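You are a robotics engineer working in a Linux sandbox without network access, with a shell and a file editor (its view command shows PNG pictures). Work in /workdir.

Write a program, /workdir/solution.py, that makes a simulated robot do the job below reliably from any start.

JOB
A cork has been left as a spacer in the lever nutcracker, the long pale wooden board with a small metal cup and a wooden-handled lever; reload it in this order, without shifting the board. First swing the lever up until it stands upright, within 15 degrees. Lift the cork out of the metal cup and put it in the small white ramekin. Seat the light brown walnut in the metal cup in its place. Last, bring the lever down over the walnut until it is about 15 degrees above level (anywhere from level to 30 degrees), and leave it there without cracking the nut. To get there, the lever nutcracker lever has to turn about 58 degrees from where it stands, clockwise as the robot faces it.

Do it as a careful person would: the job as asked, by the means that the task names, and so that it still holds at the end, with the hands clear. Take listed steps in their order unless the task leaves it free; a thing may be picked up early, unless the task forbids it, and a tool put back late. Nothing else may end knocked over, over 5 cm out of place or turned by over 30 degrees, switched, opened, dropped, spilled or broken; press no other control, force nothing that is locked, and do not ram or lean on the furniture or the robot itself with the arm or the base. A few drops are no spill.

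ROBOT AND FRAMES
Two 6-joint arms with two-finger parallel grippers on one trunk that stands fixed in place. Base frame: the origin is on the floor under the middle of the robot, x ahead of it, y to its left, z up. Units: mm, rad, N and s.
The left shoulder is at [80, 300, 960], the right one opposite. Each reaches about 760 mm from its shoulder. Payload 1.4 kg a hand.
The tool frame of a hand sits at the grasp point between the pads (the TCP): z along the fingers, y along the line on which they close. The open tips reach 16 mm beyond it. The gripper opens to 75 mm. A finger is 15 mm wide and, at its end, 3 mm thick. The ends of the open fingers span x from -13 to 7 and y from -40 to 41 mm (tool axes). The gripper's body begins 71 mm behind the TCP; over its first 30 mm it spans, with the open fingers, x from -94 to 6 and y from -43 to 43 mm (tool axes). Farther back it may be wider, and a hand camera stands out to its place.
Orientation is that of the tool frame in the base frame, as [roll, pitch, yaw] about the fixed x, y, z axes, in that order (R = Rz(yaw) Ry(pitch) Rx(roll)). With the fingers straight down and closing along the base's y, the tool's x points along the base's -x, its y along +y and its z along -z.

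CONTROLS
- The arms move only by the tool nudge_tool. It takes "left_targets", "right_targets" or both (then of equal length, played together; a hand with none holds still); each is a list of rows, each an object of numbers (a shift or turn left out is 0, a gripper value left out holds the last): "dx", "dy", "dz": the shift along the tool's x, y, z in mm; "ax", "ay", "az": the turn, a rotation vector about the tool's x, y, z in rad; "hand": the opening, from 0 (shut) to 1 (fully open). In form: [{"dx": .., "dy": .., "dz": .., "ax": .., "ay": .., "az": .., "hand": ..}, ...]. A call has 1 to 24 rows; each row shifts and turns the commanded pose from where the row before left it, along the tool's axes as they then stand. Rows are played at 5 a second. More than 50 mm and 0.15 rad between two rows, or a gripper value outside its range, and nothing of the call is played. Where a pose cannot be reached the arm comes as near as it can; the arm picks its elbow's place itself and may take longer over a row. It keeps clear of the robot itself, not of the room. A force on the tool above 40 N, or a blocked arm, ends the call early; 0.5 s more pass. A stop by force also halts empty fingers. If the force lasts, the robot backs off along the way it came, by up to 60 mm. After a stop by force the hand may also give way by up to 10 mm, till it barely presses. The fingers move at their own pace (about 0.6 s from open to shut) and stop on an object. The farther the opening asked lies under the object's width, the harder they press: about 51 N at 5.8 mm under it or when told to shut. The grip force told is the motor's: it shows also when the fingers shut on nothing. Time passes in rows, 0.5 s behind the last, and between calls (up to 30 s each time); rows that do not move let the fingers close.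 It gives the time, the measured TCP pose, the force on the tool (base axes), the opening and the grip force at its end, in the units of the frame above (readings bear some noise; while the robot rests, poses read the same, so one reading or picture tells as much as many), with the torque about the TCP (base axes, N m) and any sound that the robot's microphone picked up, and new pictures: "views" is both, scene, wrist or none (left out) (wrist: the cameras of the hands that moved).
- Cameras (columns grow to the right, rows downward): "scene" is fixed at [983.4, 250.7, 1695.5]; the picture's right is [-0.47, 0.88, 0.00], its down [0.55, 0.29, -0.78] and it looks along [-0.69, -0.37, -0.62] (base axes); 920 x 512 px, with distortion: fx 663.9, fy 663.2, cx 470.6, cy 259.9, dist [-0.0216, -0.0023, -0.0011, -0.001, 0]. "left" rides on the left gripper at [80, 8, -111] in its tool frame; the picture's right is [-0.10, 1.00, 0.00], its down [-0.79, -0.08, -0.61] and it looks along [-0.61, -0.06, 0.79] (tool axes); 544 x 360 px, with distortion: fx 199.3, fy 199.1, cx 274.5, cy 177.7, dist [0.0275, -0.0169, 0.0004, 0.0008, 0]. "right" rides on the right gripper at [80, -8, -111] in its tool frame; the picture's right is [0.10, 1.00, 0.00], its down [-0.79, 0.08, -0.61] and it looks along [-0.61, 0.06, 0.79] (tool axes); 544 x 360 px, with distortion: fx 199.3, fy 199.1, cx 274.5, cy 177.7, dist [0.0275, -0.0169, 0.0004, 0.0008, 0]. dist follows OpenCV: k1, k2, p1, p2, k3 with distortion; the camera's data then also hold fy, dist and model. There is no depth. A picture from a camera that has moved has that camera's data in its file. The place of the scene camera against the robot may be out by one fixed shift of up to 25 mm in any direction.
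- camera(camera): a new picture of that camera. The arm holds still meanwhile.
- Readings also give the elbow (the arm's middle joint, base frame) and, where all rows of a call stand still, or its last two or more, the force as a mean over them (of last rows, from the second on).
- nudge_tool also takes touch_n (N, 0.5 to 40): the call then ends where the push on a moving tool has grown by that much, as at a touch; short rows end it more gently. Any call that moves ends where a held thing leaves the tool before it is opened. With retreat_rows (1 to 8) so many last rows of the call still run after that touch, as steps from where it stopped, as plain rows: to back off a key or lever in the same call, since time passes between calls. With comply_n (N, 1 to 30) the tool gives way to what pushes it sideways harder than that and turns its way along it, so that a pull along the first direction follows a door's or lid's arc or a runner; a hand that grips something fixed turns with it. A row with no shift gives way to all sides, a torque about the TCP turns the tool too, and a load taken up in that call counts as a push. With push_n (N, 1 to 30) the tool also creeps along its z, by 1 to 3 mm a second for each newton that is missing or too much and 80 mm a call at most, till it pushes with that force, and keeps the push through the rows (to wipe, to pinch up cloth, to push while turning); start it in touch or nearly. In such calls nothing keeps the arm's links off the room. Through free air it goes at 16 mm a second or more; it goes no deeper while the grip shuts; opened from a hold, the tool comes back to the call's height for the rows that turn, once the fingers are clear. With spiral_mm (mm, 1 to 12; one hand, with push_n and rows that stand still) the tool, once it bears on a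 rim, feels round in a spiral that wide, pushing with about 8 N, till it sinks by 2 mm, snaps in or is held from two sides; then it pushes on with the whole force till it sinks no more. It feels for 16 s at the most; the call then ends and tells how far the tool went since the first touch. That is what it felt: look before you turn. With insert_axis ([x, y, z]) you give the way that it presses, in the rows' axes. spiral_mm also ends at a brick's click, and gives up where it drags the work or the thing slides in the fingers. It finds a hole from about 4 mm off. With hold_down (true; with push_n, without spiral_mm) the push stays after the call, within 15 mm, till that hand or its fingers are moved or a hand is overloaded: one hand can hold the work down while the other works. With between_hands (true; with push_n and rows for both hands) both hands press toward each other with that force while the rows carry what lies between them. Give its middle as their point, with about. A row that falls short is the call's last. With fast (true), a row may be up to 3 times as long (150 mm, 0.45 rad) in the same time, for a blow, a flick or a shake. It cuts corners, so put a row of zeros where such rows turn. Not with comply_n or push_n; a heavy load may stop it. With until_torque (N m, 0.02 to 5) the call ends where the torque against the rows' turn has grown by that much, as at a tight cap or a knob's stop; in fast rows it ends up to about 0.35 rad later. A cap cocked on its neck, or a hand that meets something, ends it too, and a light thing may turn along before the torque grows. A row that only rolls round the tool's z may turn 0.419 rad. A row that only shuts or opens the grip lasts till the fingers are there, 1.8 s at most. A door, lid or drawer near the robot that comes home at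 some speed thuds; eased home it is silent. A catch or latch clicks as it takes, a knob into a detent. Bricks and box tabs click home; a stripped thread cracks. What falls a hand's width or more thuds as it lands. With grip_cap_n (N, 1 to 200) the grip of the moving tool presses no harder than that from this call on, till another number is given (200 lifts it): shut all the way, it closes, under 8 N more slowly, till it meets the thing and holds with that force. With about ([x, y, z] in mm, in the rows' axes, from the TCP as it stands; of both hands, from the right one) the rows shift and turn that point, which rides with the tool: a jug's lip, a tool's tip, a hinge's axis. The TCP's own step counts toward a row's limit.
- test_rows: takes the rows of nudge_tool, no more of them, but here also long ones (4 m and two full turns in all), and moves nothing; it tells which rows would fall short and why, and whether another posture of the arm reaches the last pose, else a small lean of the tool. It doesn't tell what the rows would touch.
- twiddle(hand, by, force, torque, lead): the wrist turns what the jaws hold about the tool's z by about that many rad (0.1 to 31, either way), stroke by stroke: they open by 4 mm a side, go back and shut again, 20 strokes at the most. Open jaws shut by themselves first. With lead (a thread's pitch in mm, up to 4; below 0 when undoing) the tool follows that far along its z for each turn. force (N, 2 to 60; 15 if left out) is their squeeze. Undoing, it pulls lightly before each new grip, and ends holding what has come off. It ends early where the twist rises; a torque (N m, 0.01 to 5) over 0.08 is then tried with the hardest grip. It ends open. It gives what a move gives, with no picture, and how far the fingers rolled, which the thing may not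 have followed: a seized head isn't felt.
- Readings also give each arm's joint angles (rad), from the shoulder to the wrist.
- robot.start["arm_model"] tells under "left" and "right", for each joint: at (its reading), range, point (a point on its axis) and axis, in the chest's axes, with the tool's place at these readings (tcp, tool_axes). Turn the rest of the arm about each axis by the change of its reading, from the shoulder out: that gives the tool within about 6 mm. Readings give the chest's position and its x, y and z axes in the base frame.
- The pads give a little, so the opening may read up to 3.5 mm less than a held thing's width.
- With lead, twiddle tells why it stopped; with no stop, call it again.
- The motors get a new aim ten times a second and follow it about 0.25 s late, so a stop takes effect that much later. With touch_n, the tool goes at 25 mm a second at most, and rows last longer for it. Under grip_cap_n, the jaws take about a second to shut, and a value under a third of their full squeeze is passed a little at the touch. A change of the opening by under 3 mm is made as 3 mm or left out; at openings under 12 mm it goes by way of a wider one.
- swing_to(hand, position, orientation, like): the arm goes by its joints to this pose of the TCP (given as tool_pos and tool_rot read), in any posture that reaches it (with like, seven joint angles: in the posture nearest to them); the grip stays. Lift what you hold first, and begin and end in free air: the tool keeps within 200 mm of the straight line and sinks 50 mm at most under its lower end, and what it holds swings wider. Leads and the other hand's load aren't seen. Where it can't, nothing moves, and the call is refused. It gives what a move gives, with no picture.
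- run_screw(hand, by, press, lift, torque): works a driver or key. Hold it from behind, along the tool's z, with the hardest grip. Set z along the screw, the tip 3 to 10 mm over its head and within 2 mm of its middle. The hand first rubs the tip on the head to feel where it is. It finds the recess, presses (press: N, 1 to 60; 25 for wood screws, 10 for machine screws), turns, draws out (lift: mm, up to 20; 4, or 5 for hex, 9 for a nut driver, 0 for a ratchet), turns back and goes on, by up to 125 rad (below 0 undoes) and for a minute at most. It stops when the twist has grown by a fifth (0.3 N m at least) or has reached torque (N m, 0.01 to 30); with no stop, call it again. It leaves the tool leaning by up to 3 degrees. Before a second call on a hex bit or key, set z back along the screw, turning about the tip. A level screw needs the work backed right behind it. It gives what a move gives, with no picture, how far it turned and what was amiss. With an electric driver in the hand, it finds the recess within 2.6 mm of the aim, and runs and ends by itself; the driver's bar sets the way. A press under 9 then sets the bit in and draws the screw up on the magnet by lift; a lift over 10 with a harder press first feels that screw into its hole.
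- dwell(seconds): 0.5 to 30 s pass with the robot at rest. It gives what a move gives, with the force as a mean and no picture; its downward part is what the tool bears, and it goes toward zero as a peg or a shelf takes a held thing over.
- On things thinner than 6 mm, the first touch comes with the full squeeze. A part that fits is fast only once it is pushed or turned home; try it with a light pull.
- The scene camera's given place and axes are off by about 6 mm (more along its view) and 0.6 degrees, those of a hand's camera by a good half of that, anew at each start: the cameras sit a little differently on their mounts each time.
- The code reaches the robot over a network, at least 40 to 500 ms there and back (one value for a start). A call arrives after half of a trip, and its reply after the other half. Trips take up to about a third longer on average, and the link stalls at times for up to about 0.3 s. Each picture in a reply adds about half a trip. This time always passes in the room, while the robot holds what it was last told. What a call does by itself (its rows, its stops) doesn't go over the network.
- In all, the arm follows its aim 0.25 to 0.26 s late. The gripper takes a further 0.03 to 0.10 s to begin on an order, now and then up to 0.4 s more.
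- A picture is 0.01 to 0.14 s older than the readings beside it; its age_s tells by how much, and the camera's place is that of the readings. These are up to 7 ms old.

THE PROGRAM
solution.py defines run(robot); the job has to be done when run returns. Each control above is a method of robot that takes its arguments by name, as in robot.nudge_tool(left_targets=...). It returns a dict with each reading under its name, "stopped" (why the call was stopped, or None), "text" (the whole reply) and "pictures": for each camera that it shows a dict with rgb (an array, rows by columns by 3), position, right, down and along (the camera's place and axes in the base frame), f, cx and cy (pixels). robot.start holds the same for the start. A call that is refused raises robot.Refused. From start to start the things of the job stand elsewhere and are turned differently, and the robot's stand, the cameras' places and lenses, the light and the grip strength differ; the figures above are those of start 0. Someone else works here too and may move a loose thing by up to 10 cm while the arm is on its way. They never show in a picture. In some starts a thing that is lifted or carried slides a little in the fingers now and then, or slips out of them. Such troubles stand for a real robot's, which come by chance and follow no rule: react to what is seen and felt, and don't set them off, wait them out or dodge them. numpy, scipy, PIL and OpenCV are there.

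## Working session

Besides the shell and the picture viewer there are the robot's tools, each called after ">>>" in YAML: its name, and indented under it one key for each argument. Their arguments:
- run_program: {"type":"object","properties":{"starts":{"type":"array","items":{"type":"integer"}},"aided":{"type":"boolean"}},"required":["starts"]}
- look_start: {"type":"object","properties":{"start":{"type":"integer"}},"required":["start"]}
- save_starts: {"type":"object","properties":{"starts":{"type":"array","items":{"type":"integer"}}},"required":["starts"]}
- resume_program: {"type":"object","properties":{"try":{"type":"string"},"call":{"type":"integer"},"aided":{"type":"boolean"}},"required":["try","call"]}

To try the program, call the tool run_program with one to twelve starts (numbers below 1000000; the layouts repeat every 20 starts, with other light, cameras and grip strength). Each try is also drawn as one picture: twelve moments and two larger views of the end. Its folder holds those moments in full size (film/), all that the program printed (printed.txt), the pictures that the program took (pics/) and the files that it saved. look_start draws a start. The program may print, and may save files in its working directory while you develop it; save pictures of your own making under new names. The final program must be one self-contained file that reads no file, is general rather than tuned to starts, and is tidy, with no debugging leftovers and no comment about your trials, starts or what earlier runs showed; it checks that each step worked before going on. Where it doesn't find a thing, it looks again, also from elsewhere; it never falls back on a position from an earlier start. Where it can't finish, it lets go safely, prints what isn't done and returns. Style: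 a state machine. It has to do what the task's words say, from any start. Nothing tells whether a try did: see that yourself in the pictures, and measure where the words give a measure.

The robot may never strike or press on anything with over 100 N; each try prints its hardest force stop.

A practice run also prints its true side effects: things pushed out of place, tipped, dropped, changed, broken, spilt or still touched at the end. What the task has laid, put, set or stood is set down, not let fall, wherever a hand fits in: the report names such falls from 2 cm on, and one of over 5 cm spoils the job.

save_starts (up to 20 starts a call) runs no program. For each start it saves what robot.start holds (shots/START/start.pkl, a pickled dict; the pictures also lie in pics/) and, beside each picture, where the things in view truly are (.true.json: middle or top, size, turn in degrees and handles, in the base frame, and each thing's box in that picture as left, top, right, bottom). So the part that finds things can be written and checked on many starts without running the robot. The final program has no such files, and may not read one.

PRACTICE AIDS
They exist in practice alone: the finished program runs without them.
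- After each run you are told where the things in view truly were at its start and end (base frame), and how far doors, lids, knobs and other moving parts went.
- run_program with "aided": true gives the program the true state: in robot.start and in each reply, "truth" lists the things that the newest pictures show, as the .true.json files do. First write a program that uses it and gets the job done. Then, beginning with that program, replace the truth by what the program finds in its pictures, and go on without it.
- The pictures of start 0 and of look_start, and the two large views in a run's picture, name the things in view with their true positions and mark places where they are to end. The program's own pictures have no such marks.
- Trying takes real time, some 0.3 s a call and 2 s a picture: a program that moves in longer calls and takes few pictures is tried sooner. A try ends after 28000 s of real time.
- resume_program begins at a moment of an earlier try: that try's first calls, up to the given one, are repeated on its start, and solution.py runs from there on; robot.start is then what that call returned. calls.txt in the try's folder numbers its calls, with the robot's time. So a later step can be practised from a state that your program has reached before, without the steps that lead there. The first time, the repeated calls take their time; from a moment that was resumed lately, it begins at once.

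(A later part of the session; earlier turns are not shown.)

```bash
cd /workdir; python3 -c "
import pickle,json,os,numpy as np
for s in range(20):
    if not os.path.exists(f'shots/{s}'): continue
    d=pickle.load(open(f'shots/{s}/start.pkl','rb'))
    T={}
    for c in ['scene','left','right']:
        for t in json.load(open(f'shots/{s}/pics/000_{c}.true.json'))['things']:
            T.setdefault(t['name'],t)
    print('==',s,'cam',d['pictures']['scene']['position'],d['pictures']['scene']['f'],d['pictures']['scene']['rgb'].shape, d['pictures']['left']['f'],d['pictures']['left']['rgb'].shape,'chest',d['chest position'],'L',d['left_tool_pos'],'R',d['right_tool_pos'])
    for n in ['lever nutcracker lever','lever nutcracker','nutcracker cup','bottle cork','ramekin','walnut']:
        t=T.get(n)
        print('   ',{k:v for k,v in t.items() if k not in('box','moves')} if t else (n,None))
    print('    others',[(n,T[n].get('centre')) for n in T if n not in ['lever nutcracker lever','lever nutcracker','nutcracker cup','bottle cork','ramekin','walnut'] and 'drawer' not in n and 'door' not in n])
"; python3 -c "
import cv2,scipy,numpy,PIL;print(cv2.__version__,scipy.__version__,numpy.__version__,PIL.__version__)"; python3 -c "import matplotlib"; python3 -c "import torch"; which gcc g++ cc
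```

```text
== 0 cam [ 983.4  250.7 1695.5] 663.9 (512, 920, 3) 199.3 (360, 544, 3) chest [-0.1, 0.1, 960.1] L [306.1, 300.1, 884.9] R [307.4, -300.2, 884.5]
    {'name': 'lever nutcracker lever', 'centre': [560.0, -109.0, 1046.0], 'handles': [[560.0, -54.0, 1077.0]], 'axis': [-1.0, 0.0, 0.0], 'pivot': [560.0, -241.0, 970.0], 'now': -29.8, 'shut_open': [-95.0, 6.0]}
    {'name': 'lever nutcracker', 'centre': [560.0, -123.0, 945.0], 'size': [90.0, 295.0, 70.0], 'yaw': -180.0, 'tilt': 0, 'foot_top_z': [910.0, 980.0]}
    {'name': 'nutcracker cup', 'top': [560.0, -203.0, 935.0], 'size': [34.0, 34.0], 'yaw': -180.0}
    {'name': 'bottle cork', 'centre': [560.0, -203.0, 955.0], 'size': [22.0, 21.0, 40.0], 'yaw': 90.0, 'tilt': 0, 'foot_top_z': [935.0, 975.0]}
    {'name': 'ramekin', 'centre': [452.0, 133.0, 933.0], 'size': [86.0, 82.0, 45.0], 'yaw': -108.0, 'tilt': 0, 'foot_top_z': [910.0, 955.0]}
    {'name': 'walnut', 'centre': [439.0, -168.0, 924.0], 'size': [34.0, 31.0, 31.0], 'yaw': -165.0, 'tilt': 22, 'foot_top_z': [902.0, 945.0]}
    others [('lime', [520.0, -495.0, 933.0]), ('bench cloth', [498.0, 572.0, 911.0]), ('kitchen scale tare button', [684.0, 345.0, 929.0]), ('juice glass', [690.0, -505.0, 953.0])]
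== 1 cam [ 106.8 -581.6 1678. ] 480.3 (512, 920, 3) 199.3 (360, 544, 3) chest [0.2, 0.1, 960.0] L [307.0, 298.9, 884.2] R [303.7, -300.6, 884.0]
    {'name': 'lever nutcracker lever', 'centre': [560.0, 86.0, 1046.0], 'handles': [[560.0, 141.0, 1078.0]], 'axis': [-1.0, 0.0, 0.0], 'pivot': [560.0, -46.0, 970.0], 'now': -30.0, 'shut_open': [-95.0, 6.0]}
    {'name': 'lever nutcracker', 'centre': [560.0, 72.0, 945.0], 'size': [90.0, 295.0, 70.0], 'yaw': 180.0, 'tilt': 0, 'foot_top_z': [910.0, 980.0]}
    {'name': 'nutcracker cup', 'top': [560.0, -8.0, 935.0], 'size': [34.0, 34.0], 'yaw': 180.0}
    {'name': 'bottle cork', 'centre': [560.0, -8.0, 955.0], 'size': [22.0, 21.0, 40.0], 'yaw': 90.0, 'tilt': 0, 'foot_top_z': [935.0, 975.0]}
    {'name': 'ramekin', 'centre': [646.0, 284.0, 933.0], 'size': [86.0, 82.0, 45.0], 'yaw': 170.0, 'tilt': 0, 'foot_top_z': [910.0, 955.0]}
    {'name': 'walnut', 'centre': [475.0, 32.0, 924.0], 'size': [34.0, 31.0, 31.0], 'yaw': -92.0, 'tilt': 22, 'foot_top_z': [902.0, 945.0]}
    others [('lime', [520.0, -300.0, 933.0]), ('bench cloth', [498.0, 622.0, 911.0]), ('juice glass', [690.0, -310.0, 953.0]), ('kitchen scale tare button', [684.0, 395.0, 929.0]), ('medium mixing bowl', [552.0, -327.0, 557.0])]
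== 2 cam [ 184.7  481.5 1851.4] 546.3 (512, 920, 3) 199.3 (360, 544, 3) chest [-0.0, -0.0, 959.8] L [304.6, 298.2, 885.2] R [309.0, -301.1, 885.4]
    {'name': 'lever nutcracker lever', 'centre': [560.0, -14.0, 1046.0], 'handles': [[560.0, 41.0, 1078.0]], 'axis': [-1.0, 0.0, 0.0], 'pivot': [560.0, -146.0, 970.0], 'now': -30.0, 'shut_open': [-95.0, 6.0]}
    {'name': 'lever nutcracker', 'centre': [560.0, -28.0, 945.0], 'size': [90.0, 295.0, 70.0], 'yaw': 180.0, 'tilt': 0, 'foot_top_z': [910.0, 980.0]}
    {'name': 'nutcracker cup', 'top': [560.0, -108.0, 935.0], 'size': [34.0, 34.0], 'yaw': 180.0}
    {'name': 'bottle cork', 'centre': [560.0, -108.0, 955.0], 'size': [22.0, 21.0, 40.0], 'yaw': 90.0, 'tilt': 0, 'foot_top_z': [935.0, 975.0]}
    {'name': 'ramekin', 'centre': [579.0, 296.0, 933.0], 'size': [86.0, 82.0, 45.0], 'yaw': -114.0, 'tilt': 0, 'foot_top_z': [910.0, 955.0]}
    {'name': 'walnut', 'centre': [498.0, -267.0, 924.0], 'size': [34.0, 31.0, 31.0], 'yaw': 19.0, 'tilt': 22, 'foot_top_z': [902.0, 945.0]}
    others [('lime', [520.0, -400.0, 933.0]), ('bench cloth', [498.0, 522.0, 911.0]), ('kitchen scale tare button', [684.0, 295.0, 929.0]), ('juice glass', [690.0, -410.0, 953.0])]
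== 3 cam [1040.5  222.9 1633.6] 613.6 (512, 920, 3) 199.3 (360, 544, 3) chest [0.1, 0.0, 960.0] L [304.6, 300.2, 1033.0] R [236.9, -462.3, 1034.6]
    {'name': 'lever nutcracker lever', 'centre': [510.0, -62.0, 1046.0], 'handles': [[510.0, -7.0, 1077.0]], 'axis': [-1.0, 0.0, 0.0], 'pivot': [510.0, -194.0, 970.0], 'now': -29.9, 'shut_open': [-95.0, 6.0]}
    {'name': 'lever nutcracker', 'centre': [510.0, -76.0, 945.0], 'size': [90.0, 295.0, 70.0], 'yaw': 180.0, 'tilt': 0, 'foot_top_z': [910.0, 980.0]}
    {'name': 'nutcracker cup', 'top': [510.0, -156.0, 935.0], 'size': [34.0, 34.0], 'yaw': 180.0}
    {'name': 'bottle cork', 'centre': [510.0, -156.0, 955.0], 'size': [22.0, 21.0, 40.0], 'yaw': 90.0, 'tilt': 0, 'foot_top_z': [935.0, 975.0]}
    {'name': 'ramekin', 'centre': [483.0, 194.0, 933.0], 'size': [86.0, 82.0, 45.0], 'yaw': -107.0, 'tilt': 0, 'foot_top_z': [910.0, 955.0]}
    {'name': 'walnut', 'centre': [390.0, -213.0, 924.0], 'size': [34.0, 31.0, 31.0], 'yaw': 132.0, 'tilt': 22, 'foot_top_z': [902.0, 945.0]}
    others [('lime', [470.0, -448.0, 933.0]), ('bench cloth', [448.0, 622.0, 911.0]), ('juice glass', [640.0, -458.0, 953.0])]
== 4 cam [  73.2 -651.8 2135.6] 683.9 (512, 920, 3) 199.3 (360, 544, 3) chest [0.0, -0.0, 960.1] L [307.1, 297.6, 884.9] R [306.0, -299.5, 884.2]
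    {'name': 'lever nutcracker lever', 'centre': [560.0, -12.0, 1046.0], 'handles': [[560.0, 43.0, 1078.0]], 'axis': [-1.0, 0.0, 0.0], 'pivot': [560.0, -144.0, 970.0], 'now': -30.0, 'shut_open': [-95.0, 6.0]}
    {'name': 'lever nutcracker', 'centre': [560.0, -26.0, 945.0], 'size': [90.0, 295.0, 70.0], 'yaw': 180.0, 'tilt': 0, 'foot_top_z': [910.0, 980.0]}
    {'name': 'nutcracker cup', 'top': [560.0, -106.0, 935.0], 'size': [34.0, 34.0], 'yaw': 180.0}
    {'name': 'bottle cork', 'centre': [560.0, -106.0, 955.0], 'size': [22.0, 21.0, 40.0], 'yaw': 90.0, 'tilt': 0, 'foot_top_z': [935.0, 975.0]}
    {'name': 'ramekin', 'centre': [577.0, 204.0, 933.0], 'size': [86.0, 82.0, 45.0], 'yaw': -15.0, 'tilt': 0, 'foot_top_z': [910.0, 955.0]}
    {'name': 'walnut', 'centre': [430.0, -330.0, 924.0], 'size': [34.0, 31.0, 31.0], 'yaw': -87.0, 'tilt': 22, 'foot_top_z': [902.0, 945.0]}
    others [('lime', [520.0, -398.0, 933.0]), ('juice glass', [690.0, -408.0, 953.0]), ('kitchen scale tare button', [684.0, 445.0, 929.0]), ('bench cloth', [498.0, 672.0, 911.0])]
== 6 cam [ -14.5 -566.5 2105.9] 683.9 (512, 920, 3) 199.3 (360, 544, 3) chest [0.1, 0.1, 960.1] L [306.4, 300.0, 884.4] R [295.7, -244.7, 884.3]
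    {'name': 'lever nutcracker lever', 'centre': [560.0, -137.0, 1046.0], 'handles': [[560.0, -82.0, 1077.0]], 'axis': [-1.0, 0.0, 0.0], 'pivot': [560.0, -269.0, 970.0], 'now': -29.8, 'shut_open': [-95.0, 6.0]}
    {'name': 'lever nutcracker', 'centre': [560.0, -151.0, 945.0], 'size': [90.0, 295.0, 70.0], 'yaw': -180.0, 'tilt': 0, 'foot_top_z': [910.0, 980.0]}
    {'name': 'nutcracker cup', 'top': [560.0, -231.0, 935.0], 'size': [34.0, 34.0], 'yaw': -180.0}
    {'name': 'bottle cork', 'centre': [560.0, -231.0, 955.0], 'size': [22.0, 21.0, 40.0], 'yaw': 90.0, 'tilt': 0, 'foot_top_z': [935.0, 975.0]}
    {'name': 'ramekin', 'centre': [556.0, 123.0, 933.0], 'size': [86.0, 82.0, 45.0], 'yaw': 57.0, 'tilt': 0, 'foot_top_z': [910.0, 955.0]}
    {'name': 'walnut', 'centre': [398.0, -268.0, 924.0], 'size': [34.0, 31.0, 31.0], 'yaw': -78.0, 'tilt': 22, 'foot_top_z': [902.0, 945.0]}
    others [('bench cloth', [498.0, 572.0, 911.0]), ('lime', [520.0, -523.0, 933.0]), ('kitchen scale tare button', [684.0, 345.0, 929.0])]
== 7 cam [ 116.3 -383.5 1842.6] 683.9 (512, 920, 3) 199.3 (360, 544, 3) chest [0.1, -0.1, 960.2] L [307.0, 299.9, 885.0] R [305.8, -299.4, 884.2]
    {'name': 'lever nutcracker lever', 'centre': [560.0, -62.0, 1046.0], 'handles': [[560.0, -7.0, 1078.0]], 'axis': [-1.0, 0.0, 0.0], 'pivot': [560.0, -194.0, 970.0], 'now': -30.0, 'shut_open': [-95.0, 6.0]}
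    {'name': 'lever nutcracker', 'centre': [560.0, -76.0, 945.0], 'size': [90.0, 295.0, 70.0], 'yaw': -180.0, 'tilt': 0, 'foot_top_z': [910.0, 980.0]}
    {'name': 'nutcracker cup', 'top': [560.0, -156.0, 935.0], 'size': [34.0, 34.0], 'yaw': -180.0}
    {'name': 'bottle cork', 'centre': [560.0, -156.0, 955.0], 'size': [22.0, 21.0, 40.0], 'yaw': 90.0, 'tilt': 0, 'foot_top_z': [935.0, 975.0]}
    {'name': 'ramekin', 'centre': [548.0, 149.0, 933.0], 'size': [86.0, 82.0, 45.0], 'yaw': 61.0, 'tilt': 0, 'foot_top_z': [910.0, 955.0]}
    {'name': 'walnut', 'centre': [422.0, -182.0, 924.0], 'size': [34.0, 31.0, 31.0], 'yaw': 63.0, 'tilt': 22, 'foot_top_z': [902.0, 945.0]}
    others [('lime', [520.0, -448.0, 933.0]), ('bench cloth', [498.0, 622.0, 911.0]), ('kitchen scale tare button', [684.0, 395.0, 929.0]), ('medium mixing bowl', [552.0, -327.0, 557.0]), ('juice glass', [690.0, -458.0, 953.0])]
== 8 cam [ 948.1 -240.  1824.6] 639.9 (512, 920, 3) 199.3 (360, 544, 3) chest [0.1, -0.0, 960.0] L [305.6, 302.8, 884.2] R [304.2, -302.5, 884.2]
    {'name': 'lever nutcracker lever', 'centre': [560.0, -97.0, 1046.0], 'handles': [[560.0, -42.0, 1077.0]], 'axis': [-1.0, 0.0, 0.0], 'pivot': [560.0, -229.0, 970.0], 'now': -29.9, 'shut_open': [-95.0, 6.0]}
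    {'name': 'lever nutcracker', 'centre': [560.0, -111.0, 945.0], 'size': [90.0, 295.0, 70.0], 'yaw': -180.0, 'tilt': 0, 'foot_top_z': [910.0, 980.0]}
    {'name': 'nutcracker cup', 'top': [560.0, -191.0, 935.0], 'size': [34.0, 34.0], 'yaw': -180.0}
    {'name': 'bottle cork', 'centre': [560.0, -191.0, 955.0], 'size': [22.0, 21.0, 40.0], 'yaw': 90.0, 'tilt': 0, 'foot_top_z': [935.0, 975.0]}
    {'name': 'ramekin', 'centre': [551.0, 138.0, 933.0], 'size': [86.0, 82.0, 45.0], 'yaw': -38.0, 'tilt': 0, 'foot_top_z': [910.0, 955.0]}
    {'name': 'walnut', 'centre': [579.0, -290.0, 924.0], 'size': [34.0, 31.0, 31.0], 'yaw': 91.0, 'tilt': 22, 'foot_top_z': [902.0, 945.0]}
    others [('lime', [520.0, -483.0, 933.0]), ('bench cloth', [498.0, 622.0, 911.0]), ('kitchen scale tare button', [684.0, 395.0, 929.0]), ('medium mixing bowl', [552.0, -327.0, 557.0]), ('juice glass', [690.0, -493.0, 953.0])]
== 9 cam [  58.6  433.9 1858.8] 584.0 (512, 920, 3) 199.3 (360, 544, 3) chest [0.1, -0.1, 960.0] L [291.9, 377.7, 884.7] R [305.6, -301.6, 884.4]
    {'name': 'lever nutcracker lever', 'centre': [560.0, 86.0, 1046.0], 'handles': [[560.0, 141.0, 1078.0]], 'axis': [-1.0, 0.0, 0.0], 'pivot': [560.0, -46.0, 970.0], 'now': -30.0, 'shut_open': [-95.0, 6.0]}
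    {'name': 'lever nutcracker', 'centre': [560.0, 72.0, 945.0], 'size': [90.0, 295.0, 70.0], 'yaw': 180.0, 'tilt': 0, 'foot_top_z': [910.0, 980.0]}
    {'name': 'nutcracker cup', 'top': [560.0, -8.0, 935.0], 'size': [34.0, 34.0], 'yaw': 180.0}
    {'name': 'bottle cork', 'centre': [560.0, -8.0, 955.0], 'size': [22.0, 21.0, 40.0], 'yaw': 90.0, 'tilt': 0, 'foot_top_z': [935.0, 975.0]}
    {'name': 'ramekin', 'centre': [431.0, 278.0, 933.0], 'size': [86.0, 82.0, 45.0], 'yaw': -112.0, 'tilt': 0, 'foot_top_z': [910.0, 955.0]}
    {'name': 'walnut', 'centre': [475.0, -69.0, 924.0], 'size': [34.0, 31.0, 31.0], 'yaw': -19.0, 'tilt': 22, 'foot_top_z': [902.0, 945.0]}
    others [('lime', [520.0, -300.0, 933.0]), ('bench cloth', [498.0, 622.0, 911.0]), ('juice glass', [690.0, -310.0, 953.0]), ('kitchen scale tare button', [684.0, 395.0, 929.0]), ('medium mixing bowl', [552.0, -327.0, 557.0])]
== 10 cam [ 104.2 -504.8 1834. ] 621.8 (512, 920, 3) 199.3 (360, 544, 3) chest [-0.1, 0.0, 960.2] L [306.2, 298.0, 885.6] R [307.4, -303.0, 884.4]
    {'name': 'lever nutcracker lever', 'centre': [560.0, -53.0, 1046.0], 'handles': [[560.0, 2.0, 1078.0]], 'axis': [-1.0, 0.0, 0.0], 'pivot': [560.0, -185.0, 970.0], 'now': -30.0, 'shut_open': [-95.0, 6.0]}
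    {'name': 'lever nutcracker', 'centre': [560.0, -67.0, 945.0], 'size': [90.0, 295.0, 70.0], 'yaw': 180.0, 'tilt': 0, 'foot_top_z': [910.0, 980.0]}
    {'name': 'nutcracker cup', 'top': [560.0, -147.0, 935.0], 'size': [34.0, 34.0], 'yaw': 180.0}
    {'name': 'bottle cork', 'centre': [560.0, -147.0, 955.0], 'size': [22.0, 21.0, 40.0], 'yaw': 90.0, 'tilt': 0, 'foot_top_z': [935.0, 975.0]}
    {'name': 'ramekin', 'centre': [446.0, 83.0, 933.0], 'size': [86.0, 82.0, 45.0], 'yaw': -65.0, 'tilt': 0, 'foot_top_z': [910.0, 955.0]}
    {'name': 'walnut', 'centre': [460.0, -357.0, 924.0], 'size': [34.0, 31.0, 31.0], 'yaw': -126.0, 'tilt': 22, 'foot_top_z': [902.0, 945.0]}
    others [('lime', [520.0, -439.0, 933.0]), ('bench cloth', [498.0, 622.0, 911.0]), ('kitchen scale tare button', [684.0, 395.0, 929.0]), ('medium mixing bowl', [552.0, -327.0, 557.0]), ('juice glass', [690.0, -449.0, 953.0])]
== 11 cam [1063.9  -76.8 1728.6] 677.4 (512, 920, 3) 199.3 (360, 544, 3) chest [-0.0, 0.0, 960.1] L [305.3, 297.8, 1032.9] R [238.0, -461.1, 1034.1]
    {'name': 'lever nutcracker lever', 'centre': [510.0, -90.0, 1046.0], 'handles': [[510.0, -35.0, 1077.0]], 'axis': [-1.0, 0.0, 0.0], 'pivot': [510.0, -222.0, 970.0], 'now': -29.9, 'shut_open': [-95.0, 6.0]}
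    ('lever nutcracker', None)
    {'name': 'nutcracker cup', 'top': [510.0, -184.0, 935.0], 'size': [34.0, 34.0], 'yaw': 180.0}
    {'name': 'bottle cork', 'centre': [510.0, -184.0, 955.0], 'size': [22.0, 21.0, 40.0], 'yaw': 90.0, 'tilt': 0, 'foot_top_z': [935.0, 975.0]}
    {'name': 'ramekin', 'centre': [516.0, 131.0, 933.0], 'size': [86.0, 82.0, 45.0], 'yaw': -113.0, 'tilt': 0, 'foot_top_z': [910.0, 955.0]}
    {'name': 'walnut', 'centre': [425.0, -210.0, 924.0], 'size': [34.0, 31.0, 31.0], 'yaw': 137.0, 'tilt': 22, 'foot_top_z': [902.0, 945.0]}
    others [('lime', [470.0, -476.0, 933.0]), ('kitchen scale tare button', [634.0, 395.0, 929.0]), ('bench cloth', [448.0, 622.0, 911.0]), ('juice glass', [640.0, -486.0, 953.0])]
== 12 cam [ 895.9 -437.1 1717.8] 642.9 (512, 920, 3) 199.3 (360, 544, 3) chest [-0.1, 0.1, 960.0] L [306.8, 300.1, 885.3] R [306.8, -300.7, 884.4]
    {'name': 'lever nutcracker lever', 'centre': [560.0, -48.0, 1046.0], 'handles': [[560.0, 7.0, 1077.0]], 'axis': [-1.0, 0.0, 0.0], 'pivot': [560.0, -180.0, 970.0], 'now': -29.9, 'shut_open': [-95.0, 6.0]}
    {'name': 'lever nutcracker', 'centre': [560.0, -62.0, 945.0], 'size': [90.0, 295.0, 70.0], 'yaw': 180.0, 'tilt': 0, 'foot_top_z': [910.0, 980.0]}
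    {'name': 'nutcracker cup', 'top': [560.0, -142.0, 935.0], 'size': [34.0, 34.0], 'yaw': 180.0}
    {'name': 'bottle cork', 'centre': [560.0, -142.0, 955.0], 'size': [22.0, 21.0, 40.0], 'yaw': 90.0, 'tilt': 0, 'foot_top_z': [935.0, 975.0]}
    {'name': 'ramekin', 'centre': [466.0, 196.0, 933.0], 'size': [86.0, 82.0, 45.0], 'yaw': -40.0, 'tilt': 0, 'foot_top_z': [910.0, 955.0]}
    {'name': 'walnut', 'centre': [430.0, -326.0, 924.0], 'size': [34.0, 31.0, 31.0], 'yaw': -88.0, 'tilt': 22, 'foot_top_z': [902.0, 945.0]}
    others [('lime', [520.0, -434.0, 933.0]), ('bench cloth', [498.0, 622.0, 911.0]), ('kitchen scale tare button', [684.0, 395.0, 929.0]), ('medium mixing bowl', [552.0, -327.0, 557.0]), ('juice glass', [690.0, -444.0, 953.0])]
== 13 cam [-151.1 -808.6 1863.3] 683.9 (512, 920, 3) 199.3 (360, 544, 3) chest [-0.1, -0.2, 960.0] L [305.6, 299.8, 884.9] R [306.7, -299.3, 884.4]
    {'name': 'lever nutcracker lever', 'centre': [560.0, -78.0, 1046.0], 'handles': [[560.0, -23.0, 1078.0]], 'axis': [-1.0, 0.0, 0.0], 'pivot': [560.0, -210.0, 970.0], 'now': -30.0, 'shut_open': [-95.0, 6.0]}
    {'name': 'lever nutcracker', 'centre': [560.0, -92.0, 945.0], 'size': [90.0, 295.0, 70.0], 'yaw': -180.0, 'tilt': 0, 'foot_top_z': [910.0, 980.0]}
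    {'name': 'nutcracker cup', 'top': [560.0, -172.0, 935.0], 'size': [34.0, 34.0], 'yaw': -180.0}
    {'name': 'bottle cork', 'centre': [560.0, -172.0, 955.0], 'size': [22.0, 21.0, 40.0], 'yaw': 90.0, 'tilt': 0, 'foot_top_z': [935.0, 975.0]}
    {'name': 'ramekin', 'centre': [518.0, 185.0, 933.0], 'size': [86.0, 82.0, 45.0], 'yaw': -98.0, 'tilt': 0, 'foot_top_z': [910.0, 955.0]}
    {'name': 'walnut', 'centre': [424.0, -307.0, 924.0], 'size': [34.0, 31.0, 31.0], 'yaw': 68.0, 'tilt': 22, 'foot_top_z': [902.0, 945.0]}
    others [('lime', [520.0, -464.0, 933.0]), ('bench cloth', [498.0, 622.0, 911.0]), ('kitchen scale tare button', [684.0, 395.0, 929.0]), ('medium mixing bowl', [552.0, -327.0, 557.0]), ('juice glass', [690.0, -474.0, 953.0])]
== 14 cam [ 951.1  -23.5 1925.7] 683.9 (512, 920, 3) 199.3 (360, 544, 3) chest [0.0, -0.0, 960.0] L [311.4, 297.9, 1032.8] R [236.5, -463.5, 1034.8]
    {'name': 'lever nutcracker lever', 'centre': [510.0, 86.0, 1046.0], 'handles': [[510.0, 141.0, 1077.0]], 'axis': [-1.0, 0.0, 0.0], 'pivot': [510.0, -46.0, 970.0], 'now': -29.9, 'shut_open': [-95.0, 6.0]}
    {'name': 'lever nutcracker', 'centre': [510.0, 72.0, 945.0], 'size': [90.0, 295.0, 70.0], 'yaw': -180.0, 'tilt': 0, 'foot_top_z': [910.0, 980.0]}
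    {'name': 'nutcracker cup', 'top': [510.0, -8.0, 935.0], 'size': [34.0, 34.0], 'yaw': -180.0}
    {'name': 'bottle cork', 'centre': [510.0, -8.0, 955.0], 'size': [22.0, 21.0, 40.0], 'yaw': 90.0, 'tilt': 0, 'foot_top_z': [935.0, 975.0]}
    {'name': 'ramekin', 'centre': [545.0, 375.0, 933.0], 'size': [86.0, 82.0, 45.0], 'yaw': 92.0, 'tilt': 0, 'foot_top_z': [910.0, 955.0]}
    {'name': 'walnut', 'centre': [378.0, -133.0, 924.0], 'size': [34.0, 31.0, 31.0], 'yaw': 92.0, 'tilt': 22, 'foot_top_z': [902.0, 945.0]}
    others [('lime', [470.0, -300.0, 933.0]), ('kitchen scale tare button', [634.0, 395.0, 929.0]), ('bench cloth', [448.0, 622.0, 911.0]), ('juice glass', [640.0, -310.0, 953.0])]
== 15 cam [1102.6  382.4 1598.3] 582.1 (512, 920, 3) 199.3 (360, 544, 3) chest [0.0, -0.1, 960.0] L [307.0, 302.2, 884.8] R [305.1, -303.1, 884.2]
    {'name': 'lever nutcracker lever', 'centre': [560.0, 54.0, 1046.0], 'handles': [[560.0, 109.0, 1078.0]], 'axis': [-1.0, 0.0, 0.0], 'pivot': [560.0, -78.0, 970.0], 'now': -30.0, 'shut_open': [-95.0, 6.0]}
    {'name': 'lever nutcracker', 'centre': [560.0, 40.0, 945.0], 'size': [90.0, 295.0, 70.0], 'yaw': 180.0, 'tilt': 0, 'foot_top_z': [910.0, 980.0]}
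    {'name': 'nutcracker cup', 'top': [560.0, -40.0, 935.0], 'size': [34.0, 34.0], 'yaw': 180.0}
    {'name': 'bottle cork', 'centre': [560.0, -40.0, 955.0], 'size': [22.0, 21.0, 40.0], 'yaw': 90.0, 'tilt': 0, 'foot_top_z': [935.0, 975.0]}
    {'name': 'ramekin', 'centre': [581.0, 257.0, 933.0], 'size': [86.0, 82.0, 45.0], 'yaw': -81.0, 'tilt': 0, 'foot_top_z': [910.0, 955.0]}
    {'name': 'walnut', 'centre': [510.0, -240.0, 924.0], 'size': [34.0, 31.0, 31.0], 'yaw': -13.0, 'tilt': 22, 'foot_top_z': [902.0, 945.0]}
    others [('lime', [520.0, -332.0, 933.0]), ('juice glass', [690.0, -342.0, 953.0]), ('kitchen scale tare button', [684.0, 495.0, 929.0])]
== 16 cam [ 173.2 -690.6 1569.5] 466.0 (512, 920, 3) 199.3 (360, 544, 3) chest [0.1, -0.1, 960.0] L [305.7, 297.9, 884.5] R [306.2, -300.4, 884.1]
    {'name': 'lever nutcracker lever', 'centre': [560.0, 86.0, 1046.0], 'handles': [[560.0, 141.0, 1077.0]], 'axis': [-1.0, 0.0, 0.0], 'pivot': [560.0, -46.0, 970.0], 'now': -29.8, 'shut_open': [-95.0, 6.0]}
    {'name': 'lever nutcracker', 'centre': [560.0, 72.0, 945.0], 'size': [90.0, 295.0, 70.0], 'yaw': 180.0, 'tilt': 0, 'foot_top_z': [910.0, 980.0]}
    {'name': 'nutcracker cup', 'top': [560.0, -8.0, 935.0], 'size': [34.0, 34.0], 'yaw': 180.0}
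    {'name': 'bottle cork', 'centre': [560.0, -8.0, 955.0], 'size': [22.0, 21.0, 40.0], 'yaw': 90.0, 'tilt': 0, 'foot_top_z': [935.0, 975.0]}
    {'name': 'ramekin', 'centre': [550.0, 307.0, 933.0], 'size': [86.0, 82.0, 45.0], 'yaw': -15.0, 'tilt': 0, 'foot_top_z': [910.0, 955.0]}
    {'name': 'walnut', 'centre': [449.0, -19.0, 924.0], 'size': [34.0, 31.0, 31.0], 'yaw': 25.0, 'tilt': 22, 'foot_top_z': [902.0, 945.0]}
    others [('lime', [520.0, -300.0, 933.0]), ('bench cloth', [498.0, 622.0, 911.0]), ('juice glass', [690.0, -310.0, 953.0]), ('kitchen scale tare button', [684.0, 395.0, 929.0]), ('medium mixing bowl', [552.0, -327.0, 557.0])]
== 17 cam [ 328.9 -726.3 1582.4] 505.1 (512, 920, 3) 199.3 (360, 544, 3) chest [-0.0, 0.2, 960.1] L [397.5, 300.4, 885.3] R [399.7, -303.1, 884.8]
    {'name': 'lever nutcracker lever', 'centre': [660.0, -62.0, 1046.0], 'handles': [[660.0, -7.0, 1078.0]], 'axis': [-1.0, 0.0, 0.0], 'pivot': [660.0, -194.0, 970.0], 'now': -30.0, 'shut_open': [-95.0, 6.0]}
    {'name': 'lever nutcracker', 'centre': [660.0, -76.0, 945.0], 'size': [90.0, 295.0, 70.0], 'yaw': 180.0, 'tilt': 0, 'foot_top_z': [910.0, 980.0]}
    {'name': 'nutcracker cup', 'top': [660.0, -156.0, 935.0], 'size': [34.0, 34.0], 'yaw': 180.0}
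    {'name': 'bottle cork', 'centre': [660.0, -156.0, 955.0], 'size': [22.0, 21.0, 40.0], 'yaw': 90.0, 'tilt': 0, 'foot_top_z': [935.0, 975.0]}
    {'name': 'ramekin', 'centre': [578.0, 213.0, 933.0], 'size': [86.0, 82.0, 45.0], 'yaw': -138.0, 'tilt': 0, 'foot_top_z': [910.0, 955.0]}
    {'name': 'walnut', 'centre': [570.0, -296.0, 924.0], 'size': [34.0, 31.0, 31.0], 'yaw': -124.0, 'tilt': 22, 'foot_top_z': [902.0, 945.0]}
    others [('lime', [620.0, -448.0, 933.0]), ('bench cloth', [598.0, 622.0, 911.0]), ('kitchen scale tare button', [784.0, 395.0, 929.0]), ('medium mixing bowl', [652.0, -327.0, 557.0]), ('juice glass', [790.0, -458.0, 953.0])]
== 18 cam [ 242.4 -680.6 1774.1] 683.9 (512, 920, 3) 199.3 (360, 544, 3) chest [0.1, -0.1, 960.1] L [306.5, 297.9, 1032.7] R [243.1, -468.1, 1034.1]
    {'name': 'lever nutcracker lever', 'centre': [510.0, -21.0, 1046.0], 'handles': [[510.0, 34.0, 1077.0]], 'axis': [-1.0, 0.0, 0.0], 'pivot': [510.0, -153.0, 970.0], 'now': -30.0, 'shut_open': [-95.0, 6.0]}
    {'name': 'lever nutcracker', 'centre': [510.0, -35.0, 945.0], 'size': [90.0, 295.0, 70.0], 'yaw': -180.0, 'tilt': 0, 'foot_top_z': [910.0, 980.0]}
    {'name': 'nutcracker cup', 'top': [510.0, -115.0, 935.0], 'size': [34.0, 34.0], 'yaw': -180.0}
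    {'name': 'bottle cork', 'centre': [510.0, -115.0, 955.0], 'size': [22.0, 21.0, 40.0], 'yaw': 90.0, 'tilt': 0, 'foot_top_z': [935.0, 975.0]}
    {'name': 'ramekin', 'centre': [590.0, 190.0, 933.0], 'size': [86.0, 82.0, 45.0], 'yaw': 154.0, 'tilt': 0, 'foot_top_z': [910.0, 955.0]}
    {'name': 'walnut', 'centre': [413.0, -54.0, 924.0], 'size': [34.0, 31.0, 31.0], 'yaw': 66.0, 'tilt': 22, 'foot_top_z': [902.0, 945.0]}
    others [('lime', [470.0, -407.0, 933.0]), ('kitchen scale tare button', [634.0, 445.0, 929.0]), ('juice glass', [640.0, -417.0, 953.0]), ('bench cloth', [448.0, 672.0, 911.0])]
== 19 cam [ 940.   452.2 1657.2] 656.4 (512, 920, 3) 199.3 (360, 544, 3) chest [0.1, -0.1, 960.0] L [291.9, 377.0, 887.5] R [305.9, -299.8, 884.3]
    {'name': 'lever nutcracker lever', 'centre': [560.0, 130.0, 1046.0], 'handles': [[560.0, 185.0, 1078.0]], 'axis': [-1.0, 0.0, 0.0], 'pivot': [560.0, -2.0, 970.0], 'now': -30.0, 'shut_open': [-95.0, 6.0]}
    {'name': 'lever nutcracker', 'centre': [560.0, 116.0, 945.0], 'size': [90.0, 295.0, 70.0], 'yaw': -180.0, 'tilt': 0, 'foot_top_z': [910.0, 980.0]}
    {'name': 'nutcracker cup', 'top': [560.0, 36.0, 935.0], 'size': [34.0, 34.0], 'yaw': -180.0}
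    {'name': 'bottle cork', 'centre': [560.0, 36.0, 955.0], 'size': [22.0, 21.0, 40.0], 'yaw': 90.0, 'tilt': 0, 'foot_top_z': [935.0, 975.0]}
    {'name': 'ramekin', 'centre': [410.0, 258.0, 933.0], 'size': [86.0, 82.0, 45.0], 'yaw': 130.0, 'tilt': 0, 'foot_top_z': [910.0, 955.0]}
    {'name': 'walnut', 'centre': [388.0, -160.0, 924.0], 'size': [34.0, 31.0, 31.0], 'yaw': 94.0, 'tilt': 22, 'foot_top_z': [902.0, 945.0]}
    others [('lime', [520.0, -256.0, 933.0]), ('juice glass', [690.0, -266.0, 953.0]), ('kitchen scale tare button', [684.0, 595.0, 929.0])]
4.12.0 1.16.1 2.3.5 12.3.0Traceback (most recent call last):
  File "<string>", line 1, in <module>
    import matplotlib
ModuleNotFoundError: No module named 'matplotlib'
Traceback (most recent call last):
  File "<string>", line 1, in <module>
    import torch
ModuleNotFoundError: No module named 'torch'
which: no gcc in (/usr/local/sbin:/usr/local/bin:/usr/sbin:/usr/bin:/sbin:/bin)
which: no g++ in (/usr/local/sbin:/usr/local/bin:/usr/sbin:/usr/bin:/sbin:/bin)
which: no cc in (/usr/local/sbin:/usr/local/bin:/usr/sbin:/usr/bin:/sbin:/bin)
```

```bash
cd /workdir; mkdir -p v; python3 -c "
import pickle,os,numpy as np,cv2
ims=[]
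for s in range(20):
    if not os.path.exists(f'shots/{s}'): continue
    d=pickle.load(open(f'shots/{s}/start.pkl','rb'))
    im=d['pictures']['scene']['rgb'][:,:,::-1].copy()
    cv2.putText(im,str(s),(10,40),0,1.4,(0,0,255),3)
    ims.append(cv2.resize(im,(690,384),interpolation=cv2.INTER_AREA))
while len(ims)%6: ims.append(ims[0]*0)
for k in range(len(ims)//6):
    a=ims[6*k:6*k+6]
    cv2.imwrite(f'v/m{k}.png',np.vstack([np.hstack(a[i:i+2]) for i in (0,2,4)]))
"
```

```text
(no output)
```

View /workdir/v/m0.png

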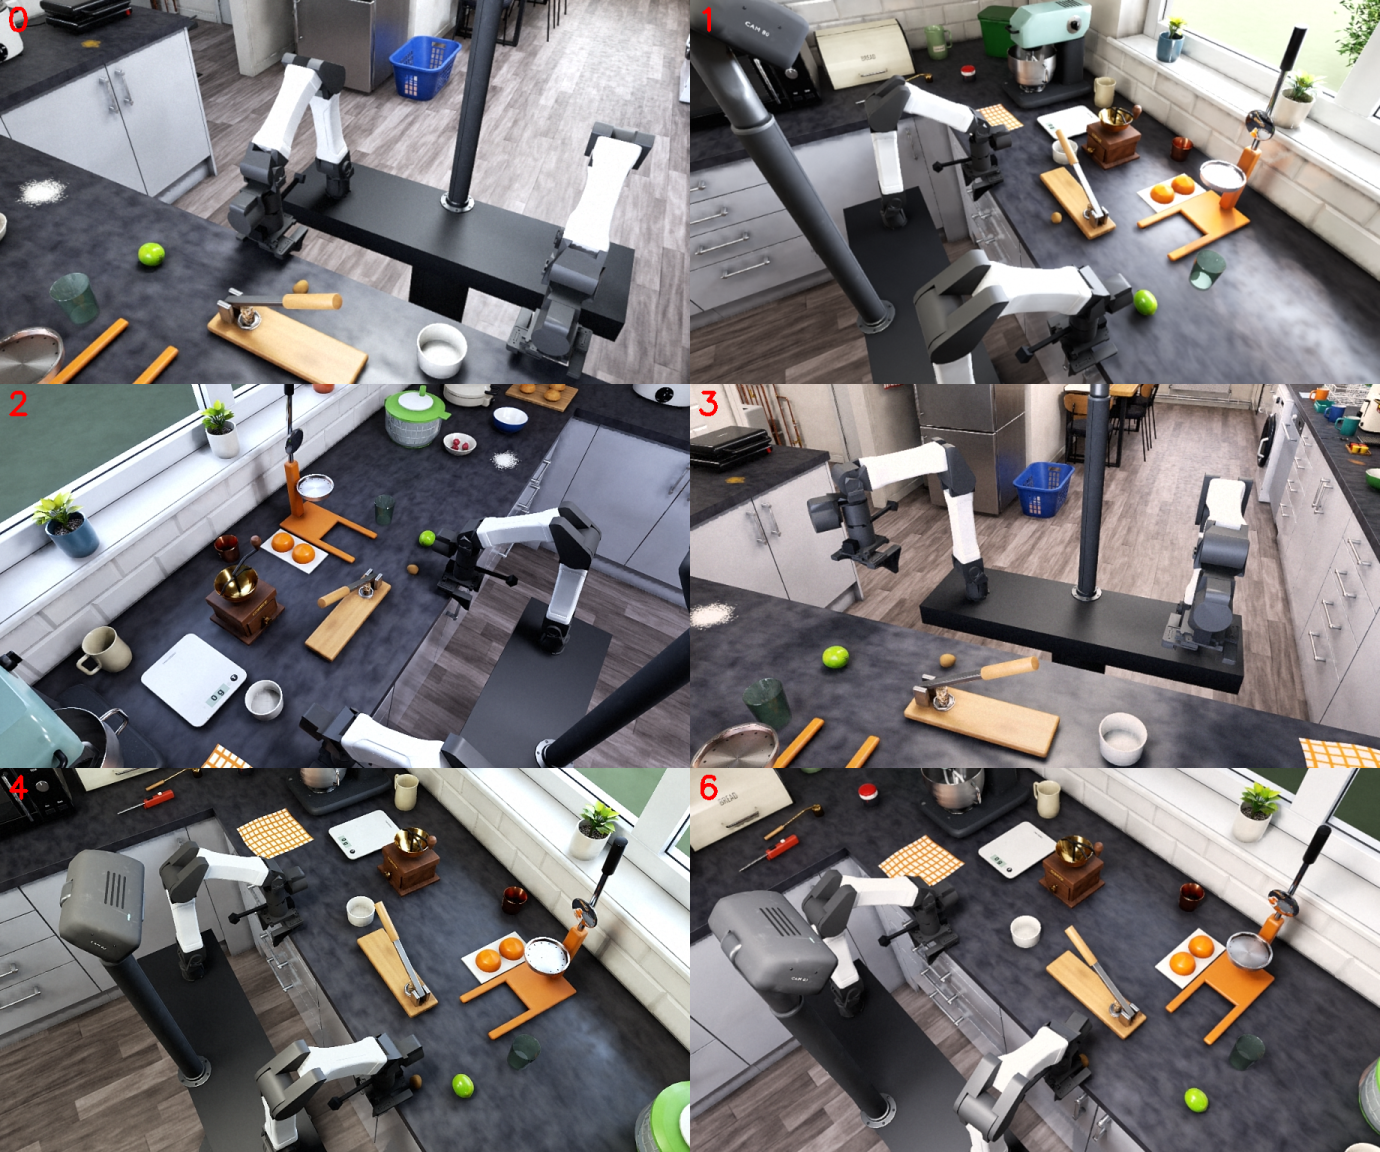

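View /workdir/v/m1.png

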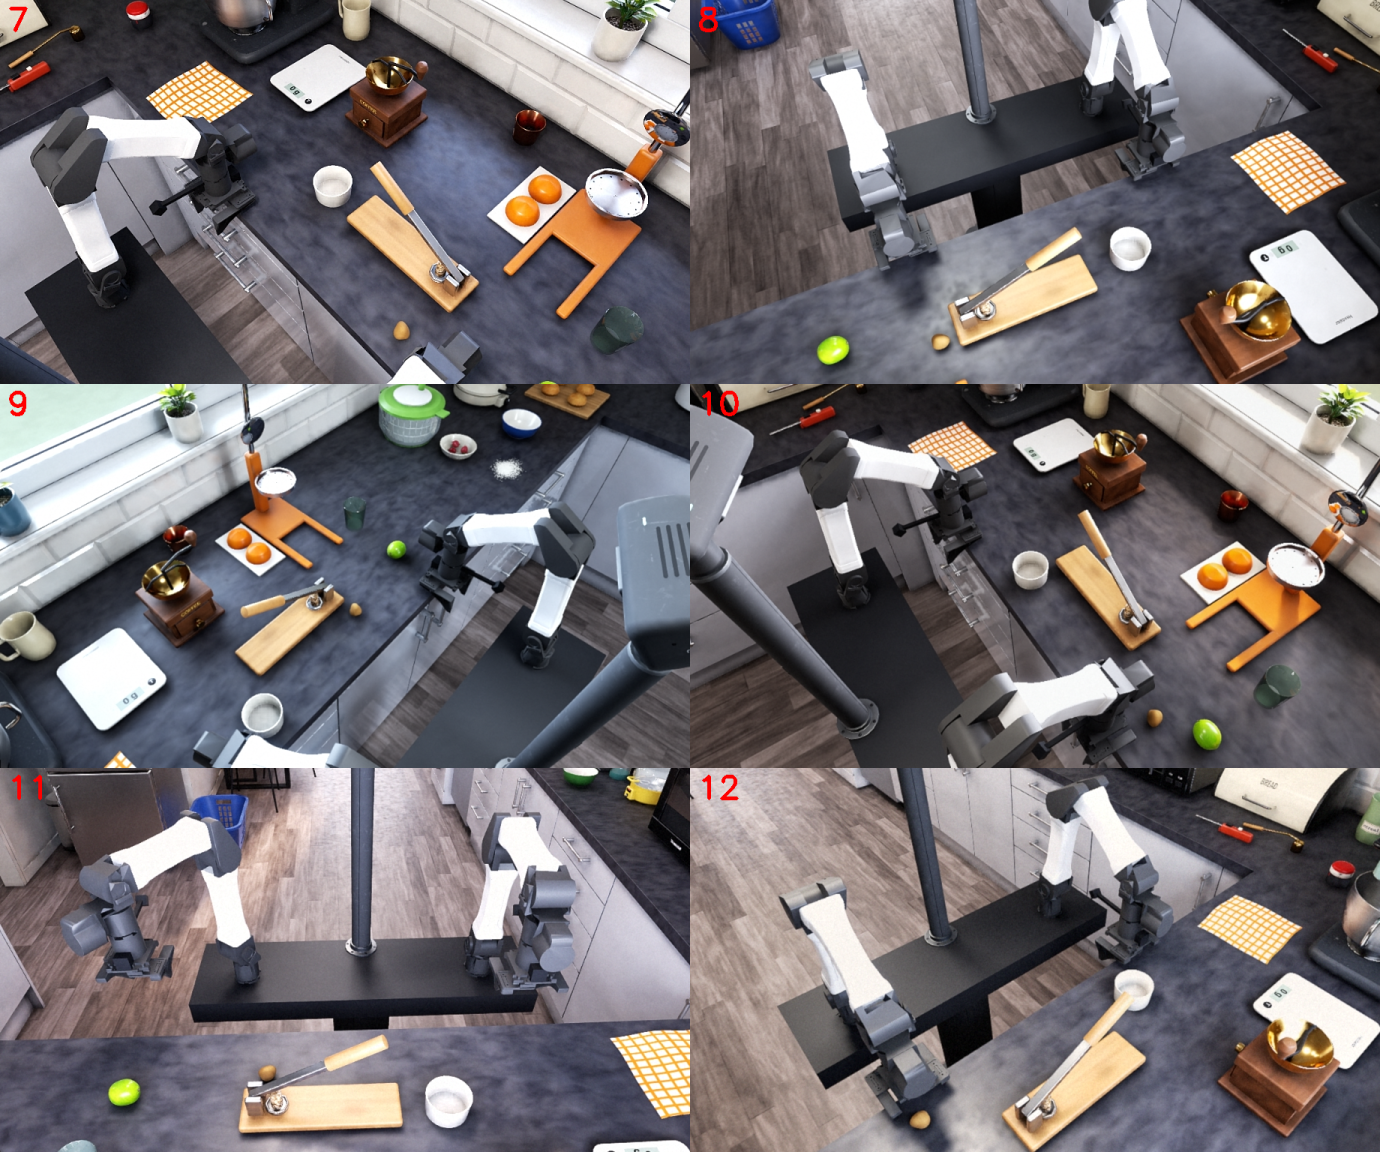

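View /workdir/v/m2.png

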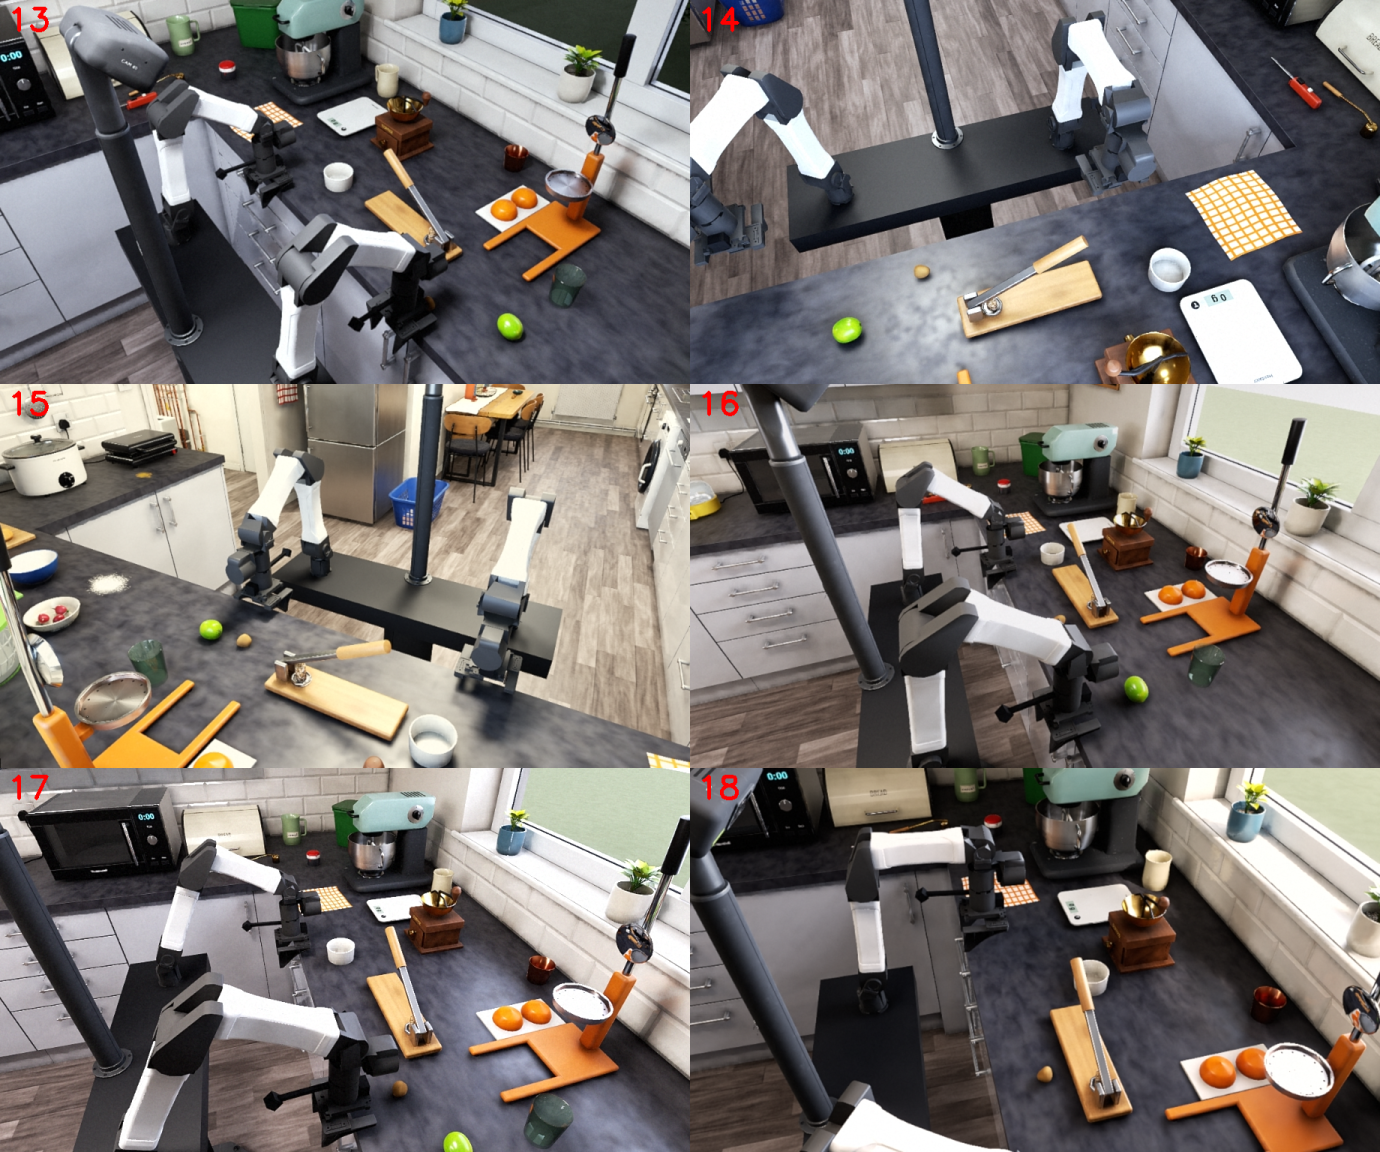

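```bash
cd /workdir; cat > lib0.py <<'E'
import pickle,json,os,numpy as np,cv2
def load(s):
    d=pickle.load(open(f'shots/{s}/start.pkl','rb'))
    T={}
    for c in ['scene','left','right']:
        for t in json.load(open(f'shots/{s}/pics/000_{c}.true.json'))['things']:
            T.setdefault(t['name'],t)
    return d,T
def proj(c,P):
    P=np.atleast_2d(np.asarray(P,float))-np.array(c['position'])
    x=P@np.array(c['right']);y=P@np.array(c['down']);z=P@np.array(c['along'])
    x=x/z;y=y/z;k1,k2,p1,p2,k3=c['dist'];r=x*x+y*y
    g=1+k1*r+k2*r*r+k3*r**3
    xd=x*g+2*p1*x*y+p2*(r+2*x*x);yd=y*g+p1*(r+2*y*y)+2*p2*x*y
    return np.c_[c['f']*xd+c['cx'],c['fy']*yd+c['cy']]
E
python3 -c "
from lib0 import *
ims=[]
for s in [0,3,7,11,12,18]:
    d,T=load(s);c=d['pictures']['scene']
    u,v=proj(c,np.array(T['nutcracker cup']['top'])+[0,20,20])[0].astype(int)
    im=cv2.copyMakeBorder(c['rgb'][:,:,::-1],100,100,100,100,0)[v+100-50:v+100+50,u+100-60:u+100+60]
    ims.append(cv2.resize(im,None,fx=5,fy=5,interpolation=cv2.INTER_CUBIC))
cv2.imwrite('v/z.png',np.vstack([np.hstack(ims[:3]),np.hstack(ims[3:])]))
ims=[]
for s,h in [(3,'right'),(17,'right'),(18,'left'),(11,'right'),(2,'right'),(11,'left')]:
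    d,T=load(s);c=d['pictures']['scene']
    p=np.array(d[h+'_tool_pos'])
    u,v=proj(c,p+[0,0,100])[0].astype(int)
    im=c['rgb'][:,:,::-1].copy()
    im=(255*(im/255.)**0.6).astype(np.uint8)
    cv2.circle(im,tuple(proj(c,p)[0].astype(int)),2,(0,0,255),-1)
    im=cv2.copyMakeBorder(im,150,150,150,150,0)[v+150-100:v+150+100,u+150-100:u+150+100]
    ims.append(cv2.resize(im,None,fx=3,fy=3,interpolation=cv2.INTER_CUBIC))
cv2.imwrite('v/z2.png',np.vstack([np.hstack(ims[:3]),np.hstack(ims[3:])]))
"
```

```text
(no output)
```

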